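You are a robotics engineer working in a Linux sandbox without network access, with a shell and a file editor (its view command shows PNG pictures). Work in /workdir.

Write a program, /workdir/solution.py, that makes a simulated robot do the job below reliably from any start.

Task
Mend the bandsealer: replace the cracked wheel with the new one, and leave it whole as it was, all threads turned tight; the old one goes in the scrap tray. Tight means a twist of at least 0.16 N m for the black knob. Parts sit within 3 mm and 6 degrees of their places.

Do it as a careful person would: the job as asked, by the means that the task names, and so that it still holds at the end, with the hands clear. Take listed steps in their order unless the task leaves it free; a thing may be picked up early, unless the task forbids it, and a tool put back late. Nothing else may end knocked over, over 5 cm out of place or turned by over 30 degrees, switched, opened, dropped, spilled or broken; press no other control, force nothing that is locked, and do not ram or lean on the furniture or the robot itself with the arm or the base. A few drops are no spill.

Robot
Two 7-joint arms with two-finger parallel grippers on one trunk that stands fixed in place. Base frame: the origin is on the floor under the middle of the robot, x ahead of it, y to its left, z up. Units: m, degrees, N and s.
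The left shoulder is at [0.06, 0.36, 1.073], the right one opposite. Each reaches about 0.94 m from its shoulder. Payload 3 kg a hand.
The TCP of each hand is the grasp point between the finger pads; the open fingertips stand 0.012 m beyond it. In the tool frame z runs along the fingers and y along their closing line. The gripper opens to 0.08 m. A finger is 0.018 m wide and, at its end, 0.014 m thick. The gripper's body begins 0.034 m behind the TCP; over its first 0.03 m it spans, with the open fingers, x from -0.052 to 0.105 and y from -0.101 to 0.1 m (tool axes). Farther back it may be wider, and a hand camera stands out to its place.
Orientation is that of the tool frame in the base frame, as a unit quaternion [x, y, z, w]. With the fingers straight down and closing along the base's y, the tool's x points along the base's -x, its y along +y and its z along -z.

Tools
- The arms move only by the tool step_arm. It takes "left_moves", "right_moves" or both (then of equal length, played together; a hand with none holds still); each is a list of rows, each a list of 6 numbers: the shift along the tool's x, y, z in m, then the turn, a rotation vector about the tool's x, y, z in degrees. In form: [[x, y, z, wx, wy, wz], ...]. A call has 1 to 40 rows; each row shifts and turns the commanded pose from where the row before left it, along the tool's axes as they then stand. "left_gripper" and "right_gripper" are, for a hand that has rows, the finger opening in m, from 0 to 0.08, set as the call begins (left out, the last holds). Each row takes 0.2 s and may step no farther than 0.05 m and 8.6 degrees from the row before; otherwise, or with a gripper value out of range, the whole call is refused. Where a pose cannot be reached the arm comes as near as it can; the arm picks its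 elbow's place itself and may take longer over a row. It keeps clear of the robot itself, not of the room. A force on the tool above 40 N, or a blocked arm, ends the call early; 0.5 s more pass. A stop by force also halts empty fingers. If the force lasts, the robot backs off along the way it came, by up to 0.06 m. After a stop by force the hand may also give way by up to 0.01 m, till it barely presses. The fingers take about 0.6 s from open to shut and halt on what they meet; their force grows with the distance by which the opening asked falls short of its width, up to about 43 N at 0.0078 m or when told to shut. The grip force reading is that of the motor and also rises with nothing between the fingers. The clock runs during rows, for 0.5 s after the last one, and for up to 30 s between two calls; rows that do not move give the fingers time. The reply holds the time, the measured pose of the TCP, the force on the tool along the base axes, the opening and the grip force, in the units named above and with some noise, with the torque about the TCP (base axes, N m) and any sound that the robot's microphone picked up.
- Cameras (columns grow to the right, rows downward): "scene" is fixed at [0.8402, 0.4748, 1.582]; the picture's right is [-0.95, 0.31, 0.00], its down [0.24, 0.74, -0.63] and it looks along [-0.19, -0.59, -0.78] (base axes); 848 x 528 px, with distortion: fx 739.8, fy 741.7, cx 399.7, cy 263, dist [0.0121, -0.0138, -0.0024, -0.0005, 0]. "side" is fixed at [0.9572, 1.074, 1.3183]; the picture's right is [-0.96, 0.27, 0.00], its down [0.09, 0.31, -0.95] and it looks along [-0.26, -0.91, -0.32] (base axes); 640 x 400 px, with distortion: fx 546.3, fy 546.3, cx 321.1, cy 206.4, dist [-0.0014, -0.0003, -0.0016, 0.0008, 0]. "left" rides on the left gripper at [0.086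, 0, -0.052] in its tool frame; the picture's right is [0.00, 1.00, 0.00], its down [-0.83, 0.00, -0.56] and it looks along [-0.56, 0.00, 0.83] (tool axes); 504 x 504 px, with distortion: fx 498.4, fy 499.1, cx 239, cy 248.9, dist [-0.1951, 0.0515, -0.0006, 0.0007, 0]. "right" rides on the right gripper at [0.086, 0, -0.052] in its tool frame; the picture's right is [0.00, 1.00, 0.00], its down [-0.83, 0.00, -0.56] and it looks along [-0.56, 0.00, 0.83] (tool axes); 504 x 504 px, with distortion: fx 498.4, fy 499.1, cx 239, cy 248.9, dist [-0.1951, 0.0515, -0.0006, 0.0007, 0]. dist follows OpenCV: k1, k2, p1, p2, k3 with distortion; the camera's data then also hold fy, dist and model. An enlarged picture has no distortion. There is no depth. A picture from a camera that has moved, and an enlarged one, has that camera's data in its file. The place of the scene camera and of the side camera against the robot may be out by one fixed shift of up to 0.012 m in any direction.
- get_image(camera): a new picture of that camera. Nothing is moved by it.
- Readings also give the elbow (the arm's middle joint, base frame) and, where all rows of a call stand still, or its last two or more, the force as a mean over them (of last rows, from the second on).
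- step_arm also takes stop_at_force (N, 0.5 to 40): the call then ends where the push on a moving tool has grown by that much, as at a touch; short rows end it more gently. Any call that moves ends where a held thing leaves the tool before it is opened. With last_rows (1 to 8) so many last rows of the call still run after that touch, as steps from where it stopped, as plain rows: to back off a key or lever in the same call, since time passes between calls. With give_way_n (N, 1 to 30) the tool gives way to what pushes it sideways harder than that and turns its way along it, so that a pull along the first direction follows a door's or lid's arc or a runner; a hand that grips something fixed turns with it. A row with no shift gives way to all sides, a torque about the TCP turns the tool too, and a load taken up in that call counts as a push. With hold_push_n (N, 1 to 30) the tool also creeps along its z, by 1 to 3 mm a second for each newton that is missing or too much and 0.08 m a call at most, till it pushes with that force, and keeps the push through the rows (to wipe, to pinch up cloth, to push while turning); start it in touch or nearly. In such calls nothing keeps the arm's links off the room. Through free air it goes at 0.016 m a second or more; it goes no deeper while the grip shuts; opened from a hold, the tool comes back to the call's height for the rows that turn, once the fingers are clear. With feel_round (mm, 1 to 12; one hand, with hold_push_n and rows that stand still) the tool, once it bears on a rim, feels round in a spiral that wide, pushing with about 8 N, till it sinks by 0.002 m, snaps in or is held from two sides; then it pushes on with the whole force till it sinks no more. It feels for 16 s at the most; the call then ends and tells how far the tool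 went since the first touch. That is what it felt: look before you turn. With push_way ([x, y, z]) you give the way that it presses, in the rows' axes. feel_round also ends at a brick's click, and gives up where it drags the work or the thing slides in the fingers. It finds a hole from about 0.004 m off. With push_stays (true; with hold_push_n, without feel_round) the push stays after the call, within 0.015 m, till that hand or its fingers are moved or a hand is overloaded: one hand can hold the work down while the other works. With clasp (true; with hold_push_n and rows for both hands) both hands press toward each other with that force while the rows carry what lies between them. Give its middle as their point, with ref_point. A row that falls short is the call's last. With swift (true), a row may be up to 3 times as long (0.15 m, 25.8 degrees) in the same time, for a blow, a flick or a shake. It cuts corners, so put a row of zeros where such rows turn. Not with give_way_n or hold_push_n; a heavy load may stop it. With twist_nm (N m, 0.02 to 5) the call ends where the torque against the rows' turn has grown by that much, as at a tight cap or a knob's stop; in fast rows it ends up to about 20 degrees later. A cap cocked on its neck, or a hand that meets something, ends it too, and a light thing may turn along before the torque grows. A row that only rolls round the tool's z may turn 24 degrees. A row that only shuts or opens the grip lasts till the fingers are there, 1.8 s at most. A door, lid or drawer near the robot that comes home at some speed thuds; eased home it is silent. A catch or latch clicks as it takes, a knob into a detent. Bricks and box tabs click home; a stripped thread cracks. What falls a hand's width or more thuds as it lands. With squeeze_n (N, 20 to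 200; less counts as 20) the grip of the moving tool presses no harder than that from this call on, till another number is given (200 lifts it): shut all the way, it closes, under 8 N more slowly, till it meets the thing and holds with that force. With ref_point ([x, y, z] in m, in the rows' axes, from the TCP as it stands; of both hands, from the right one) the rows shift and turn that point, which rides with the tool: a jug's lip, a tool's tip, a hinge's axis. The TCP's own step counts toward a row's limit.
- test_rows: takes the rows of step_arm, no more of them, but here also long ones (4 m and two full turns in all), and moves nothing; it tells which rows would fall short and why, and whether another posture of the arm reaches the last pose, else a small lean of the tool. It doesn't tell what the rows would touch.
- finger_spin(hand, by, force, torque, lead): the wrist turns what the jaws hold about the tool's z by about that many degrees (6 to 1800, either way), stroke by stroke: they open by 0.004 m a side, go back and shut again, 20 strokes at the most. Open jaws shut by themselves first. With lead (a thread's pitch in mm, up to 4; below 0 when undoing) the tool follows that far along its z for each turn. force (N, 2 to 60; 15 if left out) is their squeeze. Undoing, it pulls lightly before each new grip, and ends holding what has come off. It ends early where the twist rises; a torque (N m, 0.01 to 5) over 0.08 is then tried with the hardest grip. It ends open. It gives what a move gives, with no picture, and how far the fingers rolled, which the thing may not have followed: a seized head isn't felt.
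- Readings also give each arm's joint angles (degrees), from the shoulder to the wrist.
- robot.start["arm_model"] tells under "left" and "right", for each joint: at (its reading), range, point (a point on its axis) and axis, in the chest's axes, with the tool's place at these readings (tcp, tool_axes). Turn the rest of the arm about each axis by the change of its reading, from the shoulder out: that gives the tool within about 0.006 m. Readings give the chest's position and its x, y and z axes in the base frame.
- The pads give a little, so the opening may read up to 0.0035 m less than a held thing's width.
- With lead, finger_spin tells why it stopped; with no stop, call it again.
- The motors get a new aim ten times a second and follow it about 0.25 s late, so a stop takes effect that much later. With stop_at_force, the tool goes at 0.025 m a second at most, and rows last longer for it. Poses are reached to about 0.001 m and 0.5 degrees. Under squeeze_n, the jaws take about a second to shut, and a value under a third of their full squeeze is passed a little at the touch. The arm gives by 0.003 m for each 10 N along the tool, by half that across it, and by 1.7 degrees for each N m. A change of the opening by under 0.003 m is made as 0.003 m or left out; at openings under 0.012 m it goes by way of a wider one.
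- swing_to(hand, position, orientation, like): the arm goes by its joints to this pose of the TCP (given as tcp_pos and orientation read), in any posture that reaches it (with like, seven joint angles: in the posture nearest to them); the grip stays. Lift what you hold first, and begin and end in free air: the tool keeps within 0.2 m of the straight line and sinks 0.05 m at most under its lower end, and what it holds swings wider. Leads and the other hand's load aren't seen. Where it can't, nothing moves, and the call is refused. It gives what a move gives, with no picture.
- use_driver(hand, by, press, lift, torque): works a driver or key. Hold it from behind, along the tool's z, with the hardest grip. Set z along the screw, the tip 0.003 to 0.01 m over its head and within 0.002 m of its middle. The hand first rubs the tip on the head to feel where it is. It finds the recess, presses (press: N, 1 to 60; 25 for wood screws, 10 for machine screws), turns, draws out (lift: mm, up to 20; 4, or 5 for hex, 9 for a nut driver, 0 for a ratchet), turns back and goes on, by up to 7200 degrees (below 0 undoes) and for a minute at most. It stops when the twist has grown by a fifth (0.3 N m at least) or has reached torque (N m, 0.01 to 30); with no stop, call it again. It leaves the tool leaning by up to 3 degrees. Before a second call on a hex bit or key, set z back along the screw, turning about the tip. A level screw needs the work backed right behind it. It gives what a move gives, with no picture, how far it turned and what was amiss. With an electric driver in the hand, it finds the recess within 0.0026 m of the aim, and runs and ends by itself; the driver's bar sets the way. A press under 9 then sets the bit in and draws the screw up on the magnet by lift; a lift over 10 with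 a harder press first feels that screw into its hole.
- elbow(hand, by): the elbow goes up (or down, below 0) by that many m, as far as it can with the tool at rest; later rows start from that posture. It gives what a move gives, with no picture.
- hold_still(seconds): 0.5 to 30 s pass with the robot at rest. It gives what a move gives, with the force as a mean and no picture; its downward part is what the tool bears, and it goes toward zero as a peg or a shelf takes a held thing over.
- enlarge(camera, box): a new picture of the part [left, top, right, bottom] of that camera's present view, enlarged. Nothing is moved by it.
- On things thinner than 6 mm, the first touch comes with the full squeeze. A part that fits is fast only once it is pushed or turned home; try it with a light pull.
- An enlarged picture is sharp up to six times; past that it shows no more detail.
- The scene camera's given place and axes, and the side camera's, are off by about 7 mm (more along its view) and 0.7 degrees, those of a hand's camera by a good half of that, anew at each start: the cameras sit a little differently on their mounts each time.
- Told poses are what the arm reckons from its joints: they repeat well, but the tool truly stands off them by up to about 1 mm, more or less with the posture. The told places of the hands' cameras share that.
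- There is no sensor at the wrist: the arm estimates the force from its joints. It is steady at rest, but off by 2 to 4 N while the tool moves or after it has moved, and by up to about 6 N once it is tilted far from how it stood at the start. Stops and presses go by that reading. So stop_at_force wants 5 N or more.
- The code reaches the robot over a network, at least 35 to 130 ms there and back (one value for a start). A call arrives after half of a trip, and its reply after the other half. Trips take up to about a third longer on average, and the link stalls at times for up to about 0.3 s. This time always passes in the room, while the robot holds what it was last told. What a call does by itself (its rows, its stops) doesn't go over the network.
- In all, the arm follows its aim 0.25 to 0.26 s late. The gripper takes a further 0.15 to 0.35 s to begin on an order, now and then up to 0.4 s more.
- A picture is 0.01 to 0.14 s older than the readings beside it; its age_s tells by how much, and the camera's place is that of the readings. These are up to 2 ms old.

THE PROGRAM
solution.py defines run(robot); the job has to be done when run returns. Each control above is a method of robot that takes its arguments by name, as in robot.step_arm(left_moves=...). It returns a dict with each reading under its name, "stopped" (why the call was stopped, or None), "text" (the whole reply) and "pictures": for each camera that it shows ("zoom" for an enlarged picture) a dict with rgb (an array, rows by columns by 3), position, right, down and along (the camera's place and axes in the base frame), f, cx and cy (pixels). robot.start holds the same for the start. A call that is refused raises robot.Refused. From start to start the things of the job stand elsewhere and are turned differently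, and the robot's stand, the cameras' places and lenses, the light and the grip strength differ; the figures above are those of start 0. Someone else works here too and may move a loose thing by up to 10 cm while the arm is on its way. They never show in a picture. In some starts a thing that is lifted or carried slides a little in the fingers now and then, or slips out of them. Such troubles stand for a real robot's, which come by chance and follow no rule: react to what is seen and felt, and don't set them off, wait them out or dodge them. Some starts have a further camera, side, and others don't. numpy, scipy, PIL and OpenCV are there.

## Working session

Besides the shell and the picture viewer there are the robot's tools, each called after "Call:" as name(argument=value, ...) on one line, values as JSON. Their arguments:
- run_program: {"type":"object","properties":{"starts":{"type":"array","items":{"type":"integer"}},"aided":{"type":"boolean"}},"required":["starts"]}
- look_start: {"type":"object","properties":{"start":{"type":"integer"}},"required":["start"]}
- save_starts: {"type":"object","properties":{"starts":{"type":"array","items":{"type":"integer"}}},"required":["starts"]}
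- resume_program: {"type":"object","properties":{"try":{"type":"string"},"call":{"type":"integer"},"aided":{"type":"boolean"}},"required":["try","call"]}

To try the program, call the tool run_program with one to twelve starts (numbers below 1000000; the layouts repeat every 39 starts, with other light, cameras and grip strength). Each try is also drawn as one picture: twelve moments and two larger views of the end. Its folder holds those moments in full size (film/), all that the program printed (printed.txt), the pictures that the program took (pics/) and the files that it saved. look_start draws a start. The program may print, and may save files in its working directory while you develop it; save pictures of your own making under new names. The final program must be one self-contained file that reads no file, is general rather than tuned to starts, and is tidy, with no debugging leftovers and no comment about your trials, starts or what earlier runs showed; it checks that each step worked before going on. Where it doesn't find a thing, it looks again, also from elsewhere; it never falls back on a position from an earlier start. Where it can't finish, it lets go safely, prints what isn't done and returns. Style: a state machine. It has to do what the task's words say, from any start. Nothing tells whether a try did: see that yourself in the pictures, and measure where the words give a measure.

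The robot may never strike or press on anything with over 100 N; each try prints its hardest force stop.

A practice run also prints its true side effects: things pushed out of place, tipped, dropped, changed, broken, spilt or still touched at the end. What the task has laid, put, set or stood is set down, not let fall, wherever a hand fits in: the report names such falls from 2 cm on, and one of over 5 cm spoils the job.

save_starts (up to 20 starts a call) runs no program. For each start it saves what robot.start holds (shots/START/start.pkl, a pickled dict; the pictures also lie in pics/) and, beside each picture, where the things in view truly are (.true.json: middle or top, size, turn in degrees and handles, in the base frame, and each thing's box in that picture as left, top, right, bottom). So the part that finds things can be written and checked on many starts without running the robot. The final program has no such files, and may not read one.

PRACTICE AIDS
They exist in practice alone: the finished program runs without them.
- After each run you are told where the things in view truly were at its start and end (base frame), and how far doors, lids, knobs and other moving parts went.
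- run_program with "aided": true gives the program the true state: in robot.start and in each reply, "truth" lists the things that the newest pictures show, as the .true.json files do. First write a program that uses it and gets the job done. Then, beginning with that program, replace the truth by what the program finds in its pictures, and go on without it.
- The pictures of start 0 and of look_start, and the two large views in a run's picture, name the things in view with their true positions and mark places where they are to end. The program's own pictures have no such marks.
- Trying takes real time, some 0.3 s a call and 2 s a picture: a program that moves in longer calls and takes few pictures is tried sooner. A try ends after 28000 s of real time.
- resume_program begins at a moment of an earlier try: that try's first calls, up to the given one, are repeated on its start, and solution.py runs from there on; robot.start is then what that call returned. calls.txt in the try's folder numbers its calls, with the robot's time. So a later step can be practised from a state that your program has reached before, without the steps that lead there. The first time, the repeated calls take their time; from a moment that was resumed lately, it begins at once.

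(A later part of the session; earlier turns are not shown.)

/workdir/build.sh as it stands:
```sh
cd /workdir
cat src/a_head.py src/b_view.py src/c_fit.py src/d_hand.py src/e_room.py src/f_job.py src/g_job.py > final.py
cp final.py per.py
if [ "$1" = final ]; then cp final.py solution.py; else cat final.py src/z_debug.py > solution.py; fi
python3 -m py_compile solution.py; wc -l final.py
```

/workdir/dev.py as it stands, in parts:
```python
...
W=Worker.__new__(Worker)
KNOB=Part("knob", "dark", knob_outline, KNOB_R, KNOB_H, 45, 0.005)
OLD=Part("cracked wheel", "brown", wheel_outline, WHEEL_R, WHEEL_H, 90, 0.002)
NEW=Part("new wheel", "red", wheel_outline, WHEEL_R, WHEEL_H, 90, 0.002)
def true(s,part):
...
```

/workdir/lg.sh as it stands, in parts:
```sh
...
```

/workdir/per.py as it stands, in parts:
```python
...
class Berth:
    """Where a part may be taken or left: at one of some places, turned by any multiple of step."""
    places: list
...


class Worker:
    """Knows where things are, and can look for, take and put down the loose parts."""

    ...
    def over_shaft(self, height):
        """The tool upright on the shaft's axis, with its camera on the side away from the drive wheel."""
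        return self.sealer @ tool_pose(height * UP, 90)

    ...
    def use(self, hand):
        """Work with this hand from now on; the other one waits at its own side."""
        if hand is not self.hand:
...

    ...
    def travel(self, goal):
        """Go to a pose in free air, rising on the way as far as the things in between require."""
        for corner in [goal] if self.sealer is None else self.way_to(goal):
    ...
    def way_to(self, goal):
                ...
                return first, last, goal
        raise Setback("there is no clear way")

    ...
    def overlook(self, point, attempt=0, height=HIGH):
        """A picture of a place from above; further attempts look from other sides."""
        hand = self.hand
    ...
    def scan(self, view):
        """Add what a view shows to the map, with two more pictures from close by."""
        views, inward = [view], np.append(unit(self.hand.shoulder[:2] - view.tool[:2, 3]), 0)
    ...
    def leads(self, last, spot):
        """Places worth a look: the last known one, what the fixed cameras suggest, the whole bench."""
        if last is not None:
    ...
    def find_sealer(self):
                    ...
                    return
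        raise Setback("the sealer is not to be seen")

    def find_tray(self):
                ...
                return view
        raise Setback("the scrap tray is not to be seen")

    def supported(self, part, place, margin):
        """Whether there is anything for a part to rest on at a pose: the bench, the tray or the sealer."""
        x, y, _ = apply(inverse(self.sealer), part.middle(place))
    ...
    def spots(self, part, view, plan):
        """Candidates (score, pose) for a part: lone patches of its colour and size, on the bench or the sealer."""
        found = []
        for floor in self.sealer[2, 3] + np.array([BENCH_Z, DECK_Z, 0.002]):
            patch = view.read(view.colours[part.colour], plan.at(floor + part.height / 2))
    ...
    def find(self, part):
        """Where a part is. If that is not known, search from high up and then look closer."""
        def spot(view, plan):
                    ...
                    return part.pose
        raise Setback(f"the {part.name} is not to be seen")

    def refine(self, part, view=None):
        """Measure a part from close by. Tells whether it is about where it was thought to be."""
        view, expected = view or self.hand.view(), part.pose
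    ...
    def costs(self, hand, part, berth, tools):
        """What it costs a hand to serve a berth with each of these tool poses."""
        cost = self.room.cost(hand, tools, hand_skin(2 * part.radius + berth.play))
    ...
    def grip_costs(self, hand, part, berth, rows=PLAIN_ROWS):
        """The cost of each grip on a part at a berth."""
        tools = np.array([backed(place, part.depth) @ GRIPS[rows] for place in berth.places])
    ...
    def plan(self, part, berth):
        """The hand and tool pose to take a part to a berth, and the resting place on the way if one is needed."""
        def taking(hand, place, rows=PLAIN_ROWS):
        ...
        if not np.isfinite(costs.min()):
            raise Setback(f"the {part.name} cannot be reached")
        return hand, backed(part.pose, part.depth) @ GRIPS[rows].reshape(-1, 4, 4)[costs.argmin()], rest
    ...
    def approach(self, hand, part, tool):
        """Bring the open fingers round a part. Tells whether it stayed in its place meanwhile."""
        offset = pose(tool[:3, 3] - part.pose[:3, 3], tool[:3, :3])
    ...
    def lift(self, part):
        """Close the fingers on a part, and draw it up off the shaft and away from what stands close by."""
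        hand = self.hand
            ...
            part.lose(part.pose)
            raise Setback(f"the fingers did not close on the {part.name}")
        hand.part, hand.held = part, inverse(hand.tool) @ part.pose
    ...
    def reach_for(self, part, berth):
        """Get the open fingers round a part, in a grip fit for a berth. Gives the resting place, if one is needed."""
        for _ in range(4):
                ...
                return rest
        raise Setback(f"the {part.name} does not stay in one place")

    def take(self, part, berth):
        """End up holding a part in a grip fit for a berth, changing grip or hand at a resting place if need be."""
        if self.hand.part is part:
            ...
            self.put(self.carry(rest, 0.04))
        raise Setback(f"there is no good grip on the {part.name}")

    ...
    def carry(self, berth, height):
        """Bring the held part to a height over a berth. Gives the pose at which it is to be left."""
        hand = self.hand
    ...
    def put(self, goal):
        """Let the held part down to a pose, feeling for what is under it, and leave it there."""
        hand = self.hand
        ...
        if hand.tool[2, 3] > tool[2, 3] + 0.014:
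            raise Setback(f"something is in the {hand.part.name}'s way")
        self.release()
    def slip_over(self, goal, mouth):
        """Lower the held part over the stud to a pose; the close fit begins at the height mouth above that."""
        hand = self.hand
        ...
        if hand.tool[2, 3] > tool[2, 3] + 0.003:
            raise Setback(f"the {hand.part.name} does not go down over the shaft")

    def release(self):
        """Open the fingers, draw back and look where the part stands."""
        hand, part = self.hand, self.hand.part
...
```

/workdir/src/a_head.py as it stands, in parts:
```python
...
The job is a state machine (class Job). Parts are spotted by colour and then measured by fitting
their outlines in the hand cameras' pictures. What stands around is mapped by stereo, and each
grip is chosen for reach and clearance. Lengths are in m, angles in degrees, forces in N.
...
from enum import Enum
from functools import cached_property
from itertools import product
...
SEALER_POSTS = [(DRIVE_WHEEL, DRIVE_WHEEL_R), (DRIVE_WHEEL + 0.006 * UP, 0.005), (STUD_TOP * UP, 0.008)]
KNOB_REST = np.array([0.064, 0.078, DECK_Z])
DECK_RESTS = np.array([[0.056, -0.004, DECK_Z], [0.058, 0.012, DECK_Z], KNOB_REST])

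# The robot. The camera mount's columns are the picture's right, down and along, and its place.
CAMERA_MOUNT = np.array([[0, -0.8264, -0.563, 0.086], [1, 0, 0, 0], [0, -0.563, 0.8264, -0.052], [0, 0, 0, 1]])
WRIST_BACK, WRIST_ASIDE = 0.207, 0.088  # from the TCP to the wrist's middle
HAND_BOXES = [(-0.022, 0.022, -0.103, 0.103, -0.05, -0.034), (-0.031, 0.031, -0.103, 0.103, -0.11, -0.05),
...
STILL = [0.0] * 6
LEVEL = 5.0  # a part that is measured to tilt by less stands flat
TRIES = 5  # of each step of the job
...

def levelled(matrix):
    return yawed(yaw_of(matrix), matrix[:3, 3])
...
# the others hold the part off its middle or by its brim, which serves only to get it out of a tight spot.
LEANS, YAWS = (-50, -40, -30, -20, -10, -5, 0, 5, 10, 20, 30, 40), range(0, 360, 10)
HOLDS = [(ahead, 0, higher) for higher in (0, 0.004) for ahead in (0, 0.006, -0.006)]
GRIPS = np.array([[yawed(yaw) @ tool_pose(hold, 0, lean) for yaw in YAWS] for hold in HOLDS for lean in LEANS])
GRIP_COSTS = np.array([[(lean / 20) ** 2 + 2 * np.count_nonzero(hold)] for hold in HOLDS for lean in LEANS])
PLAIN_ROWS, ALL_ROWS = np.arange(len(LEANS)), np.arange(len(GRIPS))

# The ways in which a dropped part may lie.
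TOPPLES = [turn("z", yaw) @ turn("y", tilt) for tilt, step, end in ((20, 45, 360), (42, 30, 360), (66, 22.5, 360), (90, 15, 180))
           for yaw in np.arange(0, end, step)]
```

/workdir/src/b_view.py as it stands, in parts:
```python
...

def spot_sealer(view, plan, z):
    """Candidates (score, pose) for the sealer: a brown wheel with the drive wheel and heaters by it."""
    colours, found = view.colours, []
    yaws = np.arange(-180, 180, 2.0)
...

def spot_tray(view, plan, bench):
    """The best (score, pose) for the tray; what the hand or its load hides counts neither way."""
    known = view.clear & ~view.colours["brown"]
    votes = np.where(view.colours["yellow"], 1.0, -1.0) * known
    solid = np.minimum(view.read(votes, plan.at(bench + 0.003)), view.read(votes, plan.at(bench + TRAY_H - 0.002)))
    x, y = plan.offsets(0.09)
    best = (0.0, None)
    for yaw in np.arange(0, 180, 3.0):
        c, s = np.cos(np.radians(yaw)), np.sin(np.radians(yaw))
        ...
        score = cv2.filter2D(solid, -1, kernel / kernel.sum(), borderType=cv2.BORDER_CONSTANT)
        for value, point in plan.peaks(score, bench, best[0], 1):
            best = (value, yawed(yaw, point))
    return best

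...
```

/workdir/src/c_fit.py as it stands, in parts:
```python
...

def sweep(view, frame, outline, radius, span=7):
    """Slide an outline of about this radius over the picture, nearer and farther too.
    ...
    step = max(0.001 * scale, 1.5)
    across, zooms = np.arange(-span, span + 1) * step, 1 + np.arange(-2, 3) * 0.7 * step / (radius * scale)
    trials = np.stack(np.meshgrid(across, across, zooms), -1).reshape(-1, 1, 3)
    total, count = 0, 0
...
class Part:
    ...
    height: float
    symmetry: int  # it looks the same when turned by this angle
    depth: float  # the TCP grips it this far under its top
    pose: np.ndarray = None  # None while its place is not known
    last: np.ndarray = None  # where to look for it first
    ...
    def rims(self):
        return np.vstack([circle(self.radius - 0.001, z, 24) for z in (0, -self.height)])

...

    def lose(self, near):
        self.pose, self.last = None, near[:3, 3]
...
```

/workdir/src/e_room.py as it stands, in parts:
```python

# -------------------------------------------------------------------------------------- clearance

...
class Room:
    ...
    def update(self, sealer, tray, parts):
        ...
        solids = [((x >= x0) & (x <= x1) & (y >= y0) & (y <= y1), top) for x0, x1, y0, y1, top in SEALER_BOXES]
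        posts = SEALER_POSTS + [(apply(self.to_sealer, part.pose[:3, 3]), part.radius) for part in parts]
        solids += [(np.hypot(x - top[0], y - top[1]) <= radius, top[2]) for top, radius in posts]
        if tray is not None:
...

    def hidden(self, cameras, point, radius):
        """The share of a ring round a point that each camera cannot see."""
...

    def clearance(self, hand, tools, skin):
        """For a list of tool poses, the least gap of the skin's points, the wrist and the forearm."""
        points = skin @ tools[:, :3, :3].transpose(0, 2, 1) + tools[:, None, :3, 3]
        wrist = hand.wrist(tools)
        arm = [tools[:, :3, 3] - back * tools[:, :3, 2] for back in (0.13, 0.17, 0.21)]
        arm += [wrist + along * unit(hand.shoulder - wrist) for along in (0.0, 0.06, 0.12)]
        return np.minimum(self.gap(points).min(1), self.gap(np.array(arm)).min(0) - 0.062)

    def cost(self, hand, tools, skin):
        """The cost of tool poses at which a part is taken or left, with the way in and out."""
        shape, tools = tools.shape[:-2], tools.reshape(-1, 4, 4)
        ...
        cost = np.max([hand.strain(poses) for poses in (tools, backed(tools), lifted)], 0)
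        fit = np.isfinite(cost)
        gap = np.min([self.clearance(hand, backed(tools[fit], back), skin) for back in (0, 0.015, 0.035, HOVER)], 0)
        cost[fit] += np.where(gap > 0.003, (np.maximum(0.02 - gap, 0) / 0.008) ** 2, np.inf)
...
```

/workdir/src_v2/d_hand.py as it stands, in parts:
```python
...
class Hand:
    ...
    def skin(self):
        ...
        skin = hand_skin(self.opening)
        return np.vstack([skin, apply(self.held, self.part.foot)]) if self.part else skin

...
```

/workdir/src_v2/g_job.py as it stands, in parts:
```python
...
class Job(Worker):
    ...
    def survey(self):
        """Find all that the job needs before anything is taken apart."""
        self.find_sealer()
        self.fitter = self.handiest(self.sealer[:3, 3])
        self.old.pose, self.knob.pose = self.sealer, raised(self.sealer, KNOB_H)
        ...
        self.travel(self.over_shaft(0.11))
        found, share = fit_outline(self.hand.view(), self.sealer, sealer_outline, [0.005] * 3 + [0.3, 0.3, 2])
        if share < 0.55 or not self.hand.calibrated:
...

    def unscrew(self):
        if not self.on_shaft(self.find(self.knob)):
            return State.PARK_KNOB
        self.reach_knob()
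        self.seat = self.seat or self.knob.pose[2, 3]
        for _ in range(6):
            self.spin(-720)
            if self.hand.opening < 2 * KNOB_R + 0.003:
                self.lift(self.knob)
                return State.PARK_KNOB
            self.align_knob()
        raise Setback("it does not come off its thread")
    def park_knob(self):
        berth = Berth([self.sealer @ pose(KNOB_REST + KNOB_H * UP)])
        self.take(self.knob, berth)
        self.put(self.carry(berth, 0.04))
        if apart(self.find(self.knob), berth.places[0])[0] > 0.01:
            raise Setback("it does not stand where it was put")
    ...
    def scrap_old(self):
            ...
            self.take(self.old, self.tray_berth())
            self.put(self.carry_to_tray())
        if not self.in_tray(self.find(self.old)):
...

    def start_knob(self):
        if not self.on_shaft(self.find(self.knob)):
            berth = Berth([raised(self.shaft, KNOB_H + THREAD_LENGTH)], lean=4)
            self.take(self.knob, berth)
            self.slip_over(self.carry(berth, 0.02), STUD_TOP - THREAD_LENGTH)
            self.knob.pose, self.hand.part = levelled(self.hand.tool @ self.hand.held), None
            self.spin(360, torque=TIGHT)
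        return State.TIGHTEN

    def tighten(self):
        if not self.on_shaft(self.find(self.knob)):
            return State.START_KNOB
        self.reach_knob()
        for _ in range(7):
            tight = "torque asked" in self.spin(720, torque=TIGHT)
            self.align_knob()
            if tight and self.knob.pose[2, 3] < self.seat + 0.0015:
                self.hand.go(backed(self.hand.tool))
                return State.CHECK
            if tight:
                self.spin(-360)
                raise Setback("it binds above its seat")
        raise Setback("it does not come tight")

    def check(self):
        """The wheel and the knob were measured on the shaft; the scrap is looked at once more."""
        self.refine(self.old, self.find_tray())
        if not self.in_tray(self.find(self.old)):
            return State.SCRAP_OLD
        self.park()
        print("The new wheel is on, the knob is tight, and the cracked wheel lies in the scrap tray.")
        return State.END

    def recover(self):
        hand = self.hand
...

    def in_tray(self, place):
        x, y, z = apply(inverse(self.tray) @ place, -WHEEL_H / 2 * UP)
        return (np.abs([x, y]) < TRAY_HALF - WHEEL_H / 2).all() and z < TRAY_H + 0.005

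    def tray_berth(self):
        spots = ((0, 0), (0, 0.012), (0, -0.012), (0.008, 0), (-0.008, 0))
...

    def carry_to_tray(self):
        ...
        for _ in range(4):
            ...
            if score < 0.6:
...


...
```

```bash
cd /workdir && for s in 5 10 27 26 20 34 42 38 14 7 23; do echo $s $(grep -a "^   tray\|^== [sc]" runs/016_start$s/log.txt | awk '{print $2}' | head -12); done; sh lg.sh 016_start27 "== fit_new" 60 200 | sed -n '12,60p'
```

```text
5 survey 0.63 0.00 0.98 scrap_old 0.85
10 survey 0.00 0.99 0.99 scrap_old 0.93 start_knob start_knob start_knob start_knob start_knob check
27 survey 0.34 0.00 0.97 scrap_old 0.83 start_knob check 0.64
26 survey 0.96 0.99 0.98 scrap_old 0.94
20 survey 0.99 0.00 0.98 scrap_old 0.85
34 survey 0.50 1.00 0.87 scrap_old 0.82 start_knob check 0.48 0.11 0.38 0.56
42 survey 0.32 0.00 0.99 scrap_old 0.77 start_knob start_knob start_knob start_knob start_knob
38 survey 0.00 0.99 0.98 scrap_old 0.70 start_knob start_knob start_knob start_knob start_knob
14 survey 0.98 0.00 0.99 scrap_old 0.84 start_knob check 0.71
7 survey 0.97 0.98 0.99 scrap_old 0.87 start_knob check 0.71
23 survey 1.00 0.00 0.99 scrap_old 0.84 start_knob check 0.71
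91 step r 5 t 327.3 [0.8528 -0.3645 0.8845] yaw -7.2 lean 0.1 F [-0.7 0.7 -0.3] w 0.0511  
92 step r 11 t 330.1 [0.5976 -0.2673 0.8861] yaw 8.9 lean 0.2 F [-0.8 2.3 -0.9] w 0.0511  
93 step r 2 t 331.1 [0.5984 -0.2681 0.8668] yaw 9.1 lean 0.3 F [0.3 1.1 0.9] w 0.0511  
   measure new wheel share 1.00 d 0.10 moved [0.1 0.0 0.3 -0.2 0.9 -0.9] tilt 0.9 err [0.1 0.8 1.3] yaw -0.9 tt 0
95 step r 2 t 332.7 [0.5975 -0.2672 0.8621] yaw 9.4 lean 0.3 F [-0.3 -0.3 -0.2] w 0.0511  
96 step r 7 g8 t 334.7 [0.5976 -0.268 0.8328] yaw 10.0 lean 0.3 F [0.4 2.0 -0.7] w 0.0511  
97 step r 7 g8 t 336.5 [0.5977 -0.2677 0.8284] yaw 10.0 lean 0.3 F [-1.3 1.9 0.5] w 0.0511 STOP 5 (right hand): touch
98 step r 1 gripper=0.06  t 337.7 [0.5977 -0.2677 0.8284] yaw 9.9 lean 0.3 F [-1.2 2.1 0.2] w 0.0601  
99 step r 5 t 339.3 [0.5974 -0.268 0.8884] yaw 9.9 lean 0.3 F [-0.4 1.4 -0.5] w 0.0601  
   measure new wheel share 0.99 d 0.14 moved [-0.2 0.1 0.1 -0.0 0.0 0.7] tilt 0.1 err [0.1 0.4 1.0] yaw -0.3 tt 0
   plan new wheel right yaw(sealer) -59 lean 0 off [0.0 0.0 -2.0] gap 14 strain 0.0 None
101 step r 1 gripper=0.067  t 341.4 [0.5975 -0.268 0.8883] yaw 9.9 lean 0.3 F [-0.3 1.7 -0.6] w 0.0671  
102 step r 15 t 345.9 [0.6031 -0.2661 0.8897] yaw 121.2 lean 0.3 F [0.1 0.7 -0.1] w 0.0671  
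   measure new wheel share 1.00 d 0.14 moved [-0.2 0.4 -0.5 -0.0 -0.3 0.1] tilt 0.3 err [-0.1 0.9 0.5] yaw -0.2 tt 0
104 step r 2 t 347.4 [0.6027 -0.266 0.863] yaw 120.5 lean 0.4 F [0.1 0.9 -0.6] w 0.0671  
105 step r 8 g8 t 349.7 [0.6033 -0.2665 0.8289] yaw 120.5 lean 0.1 F [0.3 1.6 -0.7] w 0.0671  
   measure new wheel share 0.99 d 0.10 moved [-0.2 -0.2 0.4 -0.6 -0.4 0.2] tilt 0.7 err [-0.3 0.6 0.9] yaw -0.0 tt 0
107 step r 1 gripper=0.0  t 352.0 [0.6033 -0.2665 0.829] yaw 120.5 lean 0.1 F [0.1 1.6 -0.4] w 0.0515  
108 step r 4 t_force=25.0 t 353.4 [0.6037 -0.2667 0.8411] yaw 120.5 lean 0.1 F [-0.2 2.4 -1.2] w 0.0515  
109 step r 3 t 355.9 [0.6028 -0.2666 0.8911] yaw 120.5 lean 0.1 F [-1.9 0.9 -0.9] w 0.0515  
110 step r 24 t 361.5 [0.6596 -0.2712 0.8911] yaw -59.9 lean 0.1 F [-1.9 1.5 -0.8] w 0.0515  
111 step r 2 t 362.5 [0.6595 -0.2698 0.8843] yaw -60.0 lean 0.1 F [-0.2 1.0 -0.5] w 0.0515  
   measure new wheel share 0.94 d 0.10 moved [0.5 0.1 0.1 -0.6 -0.4 0.1] tilt 0.9 err [-0.4 -0.1 1.3] yaw 0.6 tt 0
113 step r 5 g8 t 364.9 [0.66 -0.2706 0.8744] yaw -60.5 lean 0.4 F [-0.8 1.3 0.5] w 0.0515  
114 step r 5 g8 t 366.5 [0.66 -0.2703 0.8626] yaw -60.0 lean 0.1 F [-1.5 0.0 0.6] w 0.0515  
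115 step r 16 g8 t 370.3 [0.66 -0.27 0.835] yaw -60.5 lean 0.1 F [-2.6 0.2 3.8] w 0.0515  
116 step r 1 gripper=0.06  t 372.4 [0.6601 -0.27 0.8351] yaw -60.5 lean 0.1 F [-0.4 0.5 -0.4] w 0.0605  
117 step r 6 t 374.2 [0.6593 -0.2707 0.8923] yaw -60.5 lean 0.1 F [-0.9 2.1 -0.6] w 0.0605  
118 step r 2 g8 t 375.3 [0.6606 -0.2698 0.8959] yaw -60.5 lean 0.1 F [-1.0 1.2 -0.1] w 0.0605  
   measure new wheel share 0.87 d 0.14 moved [-0.1 0.1 -0.5 -0.4 0.0 -0.3] tilt 0.4 err [0.2 0.6 0.5] yaw -0.3 tt 0
== start_knob cpu 43
   plan knob right yaw(sealer) -130 lean 0 off [-0.0 0.0 -5.0] gap 12 strain 0.0 None
120 step r 1 gripper=0.0446  t 378.8 [0.6605 -0.2698 0.8958] yaw -60.5 lean 0.1 F [-1.3 1.2 0.0] w 0.0445  
121 step r 15 t 383.4 [0.5964 -0.3489 0.8825] yaw 49.5 lean 0.4 F [-0.9 1.7 -0.4] w 0.0445  
   measure knob share 0.92 d 0.14 moved [-0.1 -0.2 0.0 -0.2 -0.3 -0.1] tilt 0.4 err [-0.3 0.1 1.4] yaw 0.0 tt 0
123 step r 2 t 385.0 [0.5951 -0.3494 0.8568] yaw 50.0 lean 0.2 F [-1.4 2.0 0.7] w 0.0445  
124 step r 8 g8 t 387.2 [0.5955 -0.3487 0.8227] yaw 49.5 lean 0.3 F [-0.1 2.6 -0.7] w 0.0445  
   measure knob share 0.95 d 0.10 moved [-0.3 0.2 -0.0 -0.2 -0.4 0.0] tilt 0.4 err [-0.6 -0.1 1.4] yaw 0.1 tt 0
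126 step r 1 gripper=0.0  t 389.6 [0.5955 -0.3486 0.8225] yaw 49.5 lean 0.3 F [0.0 2.5 -0.4] w 0.0285  
127 step r 4 t_force=25.0 t 391.0 [0.596 -0.3483 0.8341] yaw 49.5 lean 0.3 F [-0.5 1.1 -2.1] w 0.0285  
128 step r 3 t 393.6 [0.5957 -0.3484 0.8647] yaw 49.5 lean 0.3 F [0.4 1.6 0.7] w 0.0285  
129 step r 18 t 398.0 [0.66 -0.2706 0.8805] yaw -79.7 lean 0.2 F [0.0 1.6 0.8] w 0.0285  
   measure knob share 1.00 d 0.10 moved [-0.1 0.2 0.3 -0.2 -0.7 -0.3] tilt 0.8 err [-0.1 1.0 1.7] yaw -0.5 tt 0
131 step r 5 g8 t 400.2 [0.6604 -0.2713 0.8677] yaw -79.1 lean 0.2 F [-0.1 2.7 1.0] w 0.0285  
132 step r 2 g8 t 401.2 [0.6604 -0.2713 0.8677] yaw -79.6 lean 0.2 F [-1.5 1.0 0.6] w 0.0285  
133 step r 7 g8 t 403.3 [0.6597 -0.2705 0.8602] yaw -79.6 lean 0.2 F [1.0 2.1 -0.4] w 0.0285 STOP 7 (right hand): touch
134 fing r 0 by=360 force=25 lead=1.25 torque=0.35 t 431.8 [0.6597 -0.2697 0.8587] yaw -80.2 lean 0.3 F [-0.5 0.4 0.3] w 0.0445  ['fingers rolled: 360.0' 'strokes: 3']
== tighten cpu 49
   measure knob share 0.93 d 0.10 moved [0.6 -0.1 0.2 -0.1 -0.7 -2.1] tilt 0.7 err [-0.3 1.3 1.1] yaw -0.5 tt 0
```

```bash
cd /workdir && python3 - <<'E'
from ed import *
# head
sub('a_head.py','''KNOB_REST = np.array([0.064, 0.078, DECK_Z])
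DECK_RESTS = np.array([[0.056, -0.004, DECK_Z], [0.058, 0.012, DECK_Z], KNOB_REST])
''','''KNOB_REST = np.array([0.064, 0.078, DECK_Z])
RESTS = np.array([KNOB_REST, [0.056, -0.004, DECK_Z], [0.058, 0.012, DECK_Z], [-0.22, -0.05, BENCH_Z],
                  *([x, -0.1, BENCH_Z] for x in (-0.16, -0.08, 0.0))])  # on the deck, and on the bench before it
''')
sub('a_head.py','LEANS, YAWS = (-50, -40, -30, -20, -10, -5, 0, 5, 10, 20, 30, 40), range(0, 360, 10)','LEANS, YAWS = (-5, 5, *range(-70, 71, 10)), range(0, 360, 10)')
sub('a_head.py','[[(lean / 20) ** 2 + 2 * np.count_nonzero(hold)] for hold in HOLDS for lean in LEANS]','[[2 * np.count_nonzero(hold)] for hold in HOLDS for _ in LEANS]')
sub('a_head.py','''# The ways in which a dropped part may lie.
TOPPLES = [turn("z", yaw) @ turn("y", tilt) for tilt, step, end in ((20, 45, 360), (42, 30, 360), (66, 22.5, 360), (90, 15, 180))
           for yaw in np.arange(0, end, step)]
''','''# The ways in which a dropped part may lie, and the angles from which a part settles flat when let go.
TOPPLES = [turn("z", yaw) @ turn("y", tilt) @ turn("z", -yaw)
           for tilt, step in ((20, 45), (42, 30), (66, 22.5), (90, 15)) for yaw in np.arange(0, 360 - 180 * (tilt == 90), step)]
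TIPS = (0, 15, -15, 30, -30)
''')
sub('a_head.py','WRIST_BACK, WRIST_ASIDE = 0.207, 0.088  # from the TCP to the wrist\'s middle','WRIST_BACK, WRIST_ASIDE, ARM_R = 0.207, 0.088, 0.062  # from the TCP to the wrist\'s middle, and the links\' radius')
sub('a_head.py','''def levelled(matrix):''','''def lean_of(tool):
    return 180 - tilt_of(tool)


def levelled(matrix):''')
# view
sub('b_view.py','''    known = view.clear & ~view.colours["brown"]
    votes = np.where(view.colours["yellow"], 1.0, -1.0) * known
''','''    votes = np.where(view.colours["yellow"], 1.0, -1.0) * (view.clear & ~view.colours["brown"])
''')
sub('b_view.py','''    x, y = plan.offsets(0.09)
''','''    solid = cv2.morphologyEx(solid, cv2.MORPH_CLOSE, (np.hypot(*plan.offsets(WHEEL_R)) <= WHEEL_R).astype(np.uint8))
    x, y = plan.offsets(0.09)
''')
# fit
sub('c_fit.py','''    across, zooms = np.arange(-span, span + 1) * step, 1 + np.arange(-2, 3) * 0.7 * step / (radius * scale)
''','''    across = np.arange(-7, 8) * step
    zooms = 1 + np.arange(-3, 4) * min(0.7 * step / (radius * scale), 0.012 / max(local[2], 0.05))
''')
sub('c_fit.py',', radius, span=7):',', radius):')
sub('c_fit.py','''    symmetry: int  # it looks the same when turned by this angle
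''','''    symmetry: int  # it looks the same when turned by this angle
    keyed: bool  # whether it matters how it is turned
''')
fn('c_fit.py','swung','''
    def toppled(self, place):
        """Poses with the same middle, in all the ways in which it may lie."""
        return [pose(self.middle(place), rotation) @ pose(self.height / 2 * UP) for rotation in TOPPLES]

    def flat(self, place):
        """The pose into which it settles from a tipped one."""
        return yawed(yaw_of(place), np.append(self.middle(place)[:2], self.underside(place) + self.height))

    def tipped(self, tools, tip):
        """Tool poses that set it down on its rim, tipped by an angle, in place of flat."""
        rise = self.radius * abs(np.sin(np.radians(tip))) + (self.height - self.depth) * (np.cos(np.radians(tip)) - 1)
        return raised(tools @ pose(np.zeros(3), turn("y", tip)), rise)

    def stayed(self, before, after):
        change = inverse(before) @ after
        distance, angle = apart(np.eye(4), change)
        return distance < 0.004 and (angle if self.keyed else tilt_of(change)) < 8
''')
fn('c_fit.py','measure','''
    def measure(self, view, guess, others=(), tilt=0.3):
        """Its pose near a guess or near any of some other poses, and a rating of that: 1 at best."""
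        def likeliest(starts, count):
            swept = [sweep(view, start, self.outline, self.radius) for start in starts]
            return [place for _, place in sorted(swept, key=lambda item: -item[0])[:count]]

        places = likeliest([guess, *others], 2 + len(others) // 10) if len(others) else [guess]
        turns = [yawed(self.symmetry * quarter / 4) for quarter in range(4)]
        starts = [guess] + [start for place in places for start in likeliest([place @ yaw for yaw in turns], 2)]
        tilt = 5.0 if len(others) or tilt_of(guess) > LEVEL else tilt
        fits = [fit_outline(view, start, self.outline, [0.003] * 3 + [tilt, tilt, self.symmetry / 6]) for start in starts]
        fits = [(found, share * self.likeness(view, found)) for found, share in fits]
        found, rating = max(fits, key=lambda fit: fit[1] * (1.1 if fit is fits[0] else 1))
        if found[:3, 2] @ guess[:3, 2] < 0:
            found = found @ self.flip
        turned = yaw_of(inverse(guess) @ found)
        return found @ yawed(wrap(turned, self.symmetry) - turned), rating
''')
# room
fn('e_room.py','clearance','''
    def clearance(self, hand, tools, skin):
        """For a list of tool poses, the least gap of the skin's points, the wrist and the forearm."""
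        points = skin @ tools[:, :3, :3].transpose(0, 2, 1) + tools[:, None, :3, 3]
        wrist, along = hand.wrist(tools), tools[:, :3, 2]
        inward = unit(hand.shoulder - wrist)
        arm = [tools[:, :3, 3] - back * along for back in (0.15, 0.21)] + [wrist + up * inward for up in (0.06, 0.12)]
        arm += [wrist + aside * unit(np.cross(along, inward)) for aside in (-0.04, 0, 0.04)]
        return np.minimum(self.gap(points).min(1), self.gap(np.array(arm) - 2 / 3 * ARM_R * UP).min(0) - ARM_R)
''')
sub('e_room.py','''        fit = np.isfinite(cost)
''','''        cost = np.where(abs(tools[:, 2, 1]) < 0.15, cost + (lean_of(tools) / 30) ** 2, np.inf)
        fit = np.isfinite(cost)
''')
E
cat > src/f_job.py <<'E'


# ---------------------------------------------------------------------------- looking and handling

@dataclass
class Berth:
    """Where a part may be taken or left: at one of some places, turned by any multiple of step."""
    places: list
    step: int = 10
    play: float = LEAVE_PLAY
    lean: float = None  # given for the shaft, where only the fitter works and leans by this at most

    @property
    def tips(self):
        return TIPS if self.lean is None else TIPS[:1]


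class Worker:
    """Knows where things are, and can look for, take and put down the loose parts."""

    def __init__(self, robot):
        readings = dict(robot.start)
        self.robot, self.room = robot, Room()
        self.hands = [Hand(robot, name, readings) for name in ("left", "right")]
        self.hand = self.fitter = self.hands[0]  # the hand in use, and the one that works at the shaft
        self.sealer = self.tray = None
        self.knob = Part("knob", "dark", knob_outline, KNOB_R, KNOB_H, 45, False, 0.003)
        self.old = Part("cracked wheel", "brown", wheel_outline, WHEEL_R, WHEEL_H, 90, False, 0.002)
        self.new = Part("new wheel", "red", wheel_outline, WHEEL_R, WHEEL_H, 90, True, 0.002)

    @property
    def bench(self):
        return USUAL_BENCH if self.sealer is None else self.sealer[2, 3] + BENCH_Z

    def on_shaft(self, place):
        return np.linalg.norm(place[:2, 3] - self.sealer[:2, 3]) < 0.006 and tilt_of(place) < 15

    def over_shaft(self, height):
        """The tool upright on the shaft's axis, with its camera on the side away from the drive wheel."""
        return self.sealer @ tool_pose(height * UP, 90)

    def handiest(self, point):
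        return min(self.hands, key=lambda hand: abs(np.linalg.norm(point[:2] - hand.shoulder[:2]) - 0.52))

    def map_room(self, without=None):
        parts = [part for part in (self.knob, self.old, self.new)
                 if part not in (without, self.hand.part) and part.pose is not None]
        self.room.update(self.sealer, self.tray, parts)

    # Getting about.

    def use(self, hand):
        """Work with this hand from now on; the other one waits at its own side."""
        if hand is not self.hand:
            self.park()
            self.hand = hand

    def park(self):
        self.travel(tool_pose(self.hand.shoulder + [0.3, 0.1 * np.sign(self.hand.shoulder[1]), 0.08], 0))

    def travel(self, goal):
        """Go to a pose in free air, rising on the way as far as the things in between require."""
        for corner in [goal] if self.sealer is None else self.way_to(goal):
            distance, angle = apart(self.hand.tool, corner)
            if distance > 0.002 or angle > 1:
                self.hand.go(corner)

    def way_to(self, goal):
        hand, start = self.hand, self.hand.tool
        self.map_room()
        for height in np.arange(min(start[2, 3], goal[2, 3]), self.bench + HIGH + 0.06, 0.01):
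            first, last = (raised(end, max(height - end[2, 3], 0)) for end in (start, goal))
            if self.room.clearance(hand, raised(hand.path(first, last, 0.01), -0.008), hand.skin).min() > 0.012:
                return first, last, goal
        raise Setback("there is no clear way")

    # Looking.

    def overlook(self, point, attempt=0, height=HIGH):
        """A picture of a place from above; further attempts look from other sides."""
        hand = self.hand
        tools = np.array([tool_pose([0, 0, 0], yaw, lean) for yaw in YAWS for lean in range(-20, 31, 10)])
        cameras = tools @ hand.mount
        length = (self.bench + height + cameras[:, 2, 3] - point[2]) / -cameras[:, 2, 2]
        tools[:, :3, 3] = point - length[:, None] * cameras[:, :3, 2] - cameras[:, :3, 3]
        side = np.degrees(np.arctan2(*(point[:2] - FRONT)[::-1])) + (0, 50, -50)[attempt % 3]
        cost = hand.strain(tools) + (wrap(yaw_of(tools) - side) / 40) ** 2 + (3 * length / height - 4) ** 2
        cost += (np.linalg.norm(tools[:, :2, 3] - FRONT, axis=1) / 0.3) ** 4
        if self.sealer is not None:
            self.map_room()
            cost += 30 * self.room.hidden(tools @ hand.mount, point, 0.035)
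            cost[self.room.clearance(hand, tools, hand.skin) < 0.05] = np.inf
        if np.isfinite(cost.min()):
            if not hand.part:
                hand.open(0.06)
            self.travel(tools[cost.argmin()])
        return hand.view()

    def scan(self, view):
        """Add what a view shows to the map, with two more pictures from close by."""
        views, inward = [view], np.append(unit(self.hand.shoulder[:2] - view.tool[:2, 3]), 0)
        back = unit(view.tool[:3, 0] * [1, 1, 0])
        for shift in (0.04 * np.cross(UP, inward) + 0.01 * UP, 0.035 * back + 0.025 * UP):
            self.hand.move(pose(shift) @ view.tool)
            views.append(self.hand.view())
        self.room.points = np.vstack([self.room.points, stereo_points(views)])

    def leads(self, last, spot):
        """Places worth a look: the last known one, what the fixed cameras suggest, the whole bench."""
        if last is not None:
            yield np.append(last[:2], self.bench)
        middle = FRONT + [0.2, 0] if self.sealer is None else self.sealer[:2, 3]
        cameras = [name for name in ("scene", "side") if name in self.robot.start["pictures"]]
        views = [View(self.robot.get_image(camera=name)["pictures"][name]) for name in cameras]
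        spots = [item for view in views for item in spot(view, Plan(middle, 0.6, 0.003))]
        for _, place in sorted(spots, key=lambda item: -item[0])[:4]:
            yield place[:3, 3]
        for x, y in ((0, 0), (0, 0.25), (0, -0.25), (0.22, 0.12), (0.22, -0.12), (-0.22, 0.12), (-0.22, -0.12)):
            yield np.append(middle + [x, y], self.bench)

    def find_sealer(self):
        for attempt, point in enumerate(self.leads(None, spot_sealer)):
            self.use(self.handiest(point))
            view = self.overlook(point, attempt)
            for _, guess in spot_sealer(view, Plan(point, 0.3)):
                found, share = fit_outline(view, guess, sealer_outline, [0.01] * 3 + [0.3, 0.3, 5],
                                           (0.008, 0.005, 0.003, 0.001, 0.001))
                if share > 0.55:
                    self.sealer = levelled(found)
                    return
        raise Setback("the sealer is not to be seen")

    def find_tray(self):
        spot = partial(spot_tray, bench=self.bench, least=0.2)
        for attempt, point in enumerate(self.leads(None if self.tray is None else self.tray[:3, 3], spot)):
            view = self.overlook(point, attempt)
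            for _, self.tray in spot_tray(view, Plan(point, 0.3), self.bench):
                return view
        raise Setback("the scrap tray is not to be seen")

    def supported(self, part, place, margin):
        """Whether there is anything for a part to rest on at a pose: the bench, the tray or the sealer."""
        x, y, _ = apply(inverse(self.sealer), part.middle(place))
        height, by_tray = part.underside(place) - self.sealer[2, 3], self.tray is not None and apart(self.tray, place)[0] < 0.1
        on_sealer = beside_deck(x, y) < margin / 2 and DECK_Z - margin < height < STUD_TOP + margin
        return on_sealer or beside_deck(x, y) > 0 and -margin < height - BENCH_Z < margin + TRAY_H * by_tray

    def spots(self, part, view, plan):
        """Candidates (score, pose) for a part: lone patches of its colour and size, on the bench or the sealer."""
        found = []
        for floor in self.sealer[2, 3] + np.array([BENCH_Z, DECK_Z, 0.004]):
            patch = view.read(view.colours[part.colour], plan.at(floor + part.height / 2))
            score = plan.ring_mean(patch, 0, part.radius) - plan.ring_mean(patch, 1.4 * part.radius, 1.9 * part.radius)
            found += [(value, pose(point)) for value, point in plan.peaks(score, floor + part.height, 0.3, 8)]
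        return sorted((item for item in found if self.supported(part, item[1], 0.02)), key=lambda item: -item[0])

    def identify(self, part, view, guesses):
        """Fits (pose, rating) of a part, standing or toppled, near any of some guesses; the best first."""
        def sound(fits):
            return [(found, rating) for found, rating in fits if self.supported(part, found, 0.015)]

        fits = sound(part.measure(view, guess) for guess in guesses[:6])
        if all(rating < GOOD for _, rating in fits):
            fits += sound(part.measure(view, guess, part.toppled(guess)) for guess in guesses[:3])
        return sorted(fits, key=lambda fit: -fit[1])

    def detect(self, part, view, plan):
        return self.identify(part, view, [place for _, place in self.spots(part, view, plan)])

    def find(self, part):
        """Where a part is. If that is not known, search from high up and then look closer."""
        if part.pose is not None:
            return part.pose
        for attempt, point in enumerate(self.leads(part.last, partial(self.spots, part))):
            view, tried = self.overlook(point, attempt), []
            candidates = [place for place, rating in self.detect(part, view, Plan(point, 0.3)) if rating > FAINT]
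            if candidates:
                self.scan(view)
                self.map_room()
            for place in candidates:
                if all(apart(place, other)[0] > 0.03 for other in tried) and len(tried) < 3:
                    tried.append(place)
                    if self.room.hidden(view.camera, place[:3, 3], 0.01) < 0.6 and self.confirm(part, place):
                        return part.pose
        raise Setback(f"the {part.name} is not to be seen")

    def confirm(self, part, place):
        """Tells whether a closer look, too, shows a part at a pose."""
        view = self.overlook(part.middle(place), height=LOW)
        for found, rating in self.identify(part, view, [place])[:1]:
            if rating > FAIR and np.linalg.norm(part.middle(found) - part.middle(place)) < 0.025:
                part.note(found)
                self.scan(view)
        return part.pose is not None

    def refine(self, part, view=None):
        """Measure a part from close by. Tells whether it is about where it was thought to be."""
        view, expected = view or self.hand.view(), part.pose
        fits = [part.measure(view, expected)]
        if fits[0][1] < GOOD:
            fits += self.detect(part, view, Plan(expected[:2, 3], 0.12))
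        found, rating = max(fits, key=lambda fit: fit[1] * (1.3 if fit is fits[0] else 1))
        if rating < FAIR:
            part.lose(expected)
            return False
        part.note(found)
        return part.stayed(expected, part.pose)

    # Choosing grips.

    def costs(self, hand, part, berth, tools):
        """What it costs a hand to serve a berth with each of these tool poses."""
        cost = self.room.cost(hand, tools, hand_skin(2 * part.radius + berth.play))
        if berth.lean is None:
            return cost
        turned = wrap(yaw_of(tools) - yaw_of(self.over_shaft(0)))
        allowed = (hand is self.fitter) & (abs(turned) < 50) & (lean_of(tools) < berth.lean)
        return np.where(allowed, cost + (turned / 45) ** 2, np.inf)

    def grip_costs(self, hand, part, berth, rows=PLAIN_ROWS, tips=(0,)):
        """The cost of each grip on a part at a berth."""
        tools = np.array([backed(place, part.depth) @ GRIPS[rows] for place in berth.places])
        costs = np.min([self.costs(hand, part, berth, part.tipped(tools, tip)) + (tip / 15) ** 2 for tip in tips], (0, 1))
        return np.min([np.roll(costs, shift, 1) for shift in range(0, len(YAWS), berth.step // YAWS.step)], 0)

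    def rests(self, part):
        """Free places to leave a part for a while."""
        places = [self.sealer @ pose(foot + part.height * UP) for foot in RESTS]
        return [place for place in places if self.room.gap(apply(raised(place, 0.012), part.foot)).min() > 0.003]

    def plan(self, part, berth):
        """The hand and tool pose to take a part to a berth, and the resting place on the way if one is needed."""
        def taking(hand, place, rows=PLAIN_ROWS):
            here = Berth([place], 360, TAKE_PLAY, 25 if self.on_shaft(place) else None)
            hovering = backed(backed(place, part.depth) @ GRIPS[rows]) @ hand.mount
            blind = 10 * self.room.hidden(hovering, place[:3, 3], part.radius)
            return self.grip_costs(hand, part, here, rows) + GRIP_COSTS[rows] + blind + (hand is not self.hand)

        self.map_room(without=part)
        there = {hand: self.grip_costs(hand, part, berth) for hand in self.hands}
        options = [(taking(hand, part.pose) + there[hand], PLAIN_ROWS, hand, part.pose, None) for hand in self.hands]
        if min(option[0].min() for option in options) > 12:
            onwards = [(Berth([place], 90), min((taking(hand, place) + there[hand]).min() for hand in self.hands))
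                       for place in self.rests(part)]
            tips = TIPS if tilt_of(part.pose) > LEVEL else TIPS[:1]
            for hand, place in product(self.hands, [part.pose, part.pose @ part.flip][:1 + (tilt_of(part.pose) > 60)]):
                here = taking(hand, place, ALL_ROWS)
                rows = here.min(1).argsort()[:12]
                options += [(here[rows] + self.grip_costs(hand, part, rest, rows, tips) + 2 * onward + 3, rows, hand, place, rest)
                            for rest, onward in onwards if np.isfinite(here.min() + onward)]
        costs, rows, hand, part.pose, rest = min(options, key=lambda option: option[0].min())
        if not np.isfinite(costs.min()):
            raise Setback(f"the {part.name} cannot be reached")
        return hand, backed(part.pose, part.depth) @ GRIPS[rows].reshape(-1, 4, 4)[costs.argmin()], rest

    # Handling.

    def approach(self, hand, part, tool):
        """Bring the open fingers round a part. Tells whether it stayed in its place meanwhile."""
        offset = pose(tool[:3, 3] - part.pose[:3, 3], tool[:3, :3])
        self.use(hand)
        if not hand.calibrated:
            self.overlook(part.pose[:3, 3])
        hand.open(2 * part.radius + TAKE_PLAY)
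        self.travel(backed(tool))
        if not self.refine(part):
            return False
        tool = pose(part.pose[:3, 3]) @ offset
        hand.go(backed(tool, 0.035))
        hand.go(tool, 0.005, TOUCH)
        hand.settle(tool, 0.001)
        if self.room.hidden(tool @ hand.mount, part.pose[:3, 3], part.radius) > 0 or self.refine(part):
            return True
        hand.go(backed(tool))
        return False

    def lift(self, part):
        """Close the fingers on a part, and draw it up off the shaft and away from what stands close by."""
        hand = self.hand
        hand.grip(0.0)
        if abs(hand.opening - 2 * part.radius) > 0.004:
            part.lose(part.pose)
            raise Setback(f"the fingers did not close on the {part.name}")
        hand.part, hand.held = part, inverse(hand.tool) @ part.pose
        stud = self.sealer[2, 3] + STUD_TOP - part.underside(part.pose)
        if not hand.move(raised(hand.tool, 0.012 + max(stud, 0) * self.on_shaft(part.pose)), 0.005, PULL):
            self.put(part.pose)
            raise Setback(f"the {part.name} is stuck")
        self.map_room()
        tools = np.array([pose(shift) @ hand.tool for shift in [(0, 0, 0), *circle(0.012, 0, 12)]])
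        gaps = np.minimum(self.room.clearance(hand, tools, hand.skin), 0.012) * np.isfinite(hand.strain(tools))
        if gaps.argmax():
            hand.go(tools[gaps.argmax()], 0.004, TOUCH)

    def reach_for(self, part, berth):
        """Get the open fingers round a part, in a grip fit for a berth. Gives the resting place, if one is needed."""
        for _ in range(4):
            self.find(part)
            hand, tool, rest = self.plan(part, berth)
            if self.approach(hand, part, tool):
                return rest
        raise Setback(f"the {part.name} does not stay in one place")

    def take(self, part, berth):
        """End up holding a part in a grip fit for a berth, changing grip or hand at a resting place if need be."""
        if self.hand.part is part:
            return
        for _ in range(3):
            rest = self.reach_for(part, berth)
            self.lift(part)
            if rest is None:
                return
            self.put(self.carry(rest, 0.04))
        raise Setback(f"there is no good grip on the {part.name}")

    def gauge(self):
        """Measure how the part sits in the fingers, where it may slide or swing. Tells whether it is as thought."""
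        hand, view = self.hand, self.hand.view()
        part, expected = hand.part, hand.tool @ hand.held
        found, rating = part.measure(view, expected, tilt=3.0)
        if rating < GOOD:
            swung = [hand.tool @ pose(np.zeros(3), turn("y", swing)) @ hand.held for swing in range(-75, 76, 10)]
            found, rating = part.measure(view, expected, swung)
        if rating < FAINT:
            return True
        change = inverse(expected) @ found
        hand.held = hand.held @ (change if tilt_of(change) > 2.5 else levelled(change))
        return part.stayed(expected, found)

    def carry(self, berth, height):
        """Bring the held part to a height over a berth. Gives the pose at which it is to be left."""
        hand, part = self.hand, self.hand.part
        flat = np.array([place @ yawed(angle) for place in berth.places for angle in range(0, 360, berth.step)])
        self.map_room()
        for _ in range(3):
            tools = np.concatenate([part.tipped(flat @ inverse(hand.held), tip) for tip in berth.tips])
            cost = self.costs(hand, part, berth, tools) + np.repeat(berth.tips, len(flat)) ** 2 / 15 ** 2
            cost += (hand.turn_between(hand.tool, tools) / 200) ** 2
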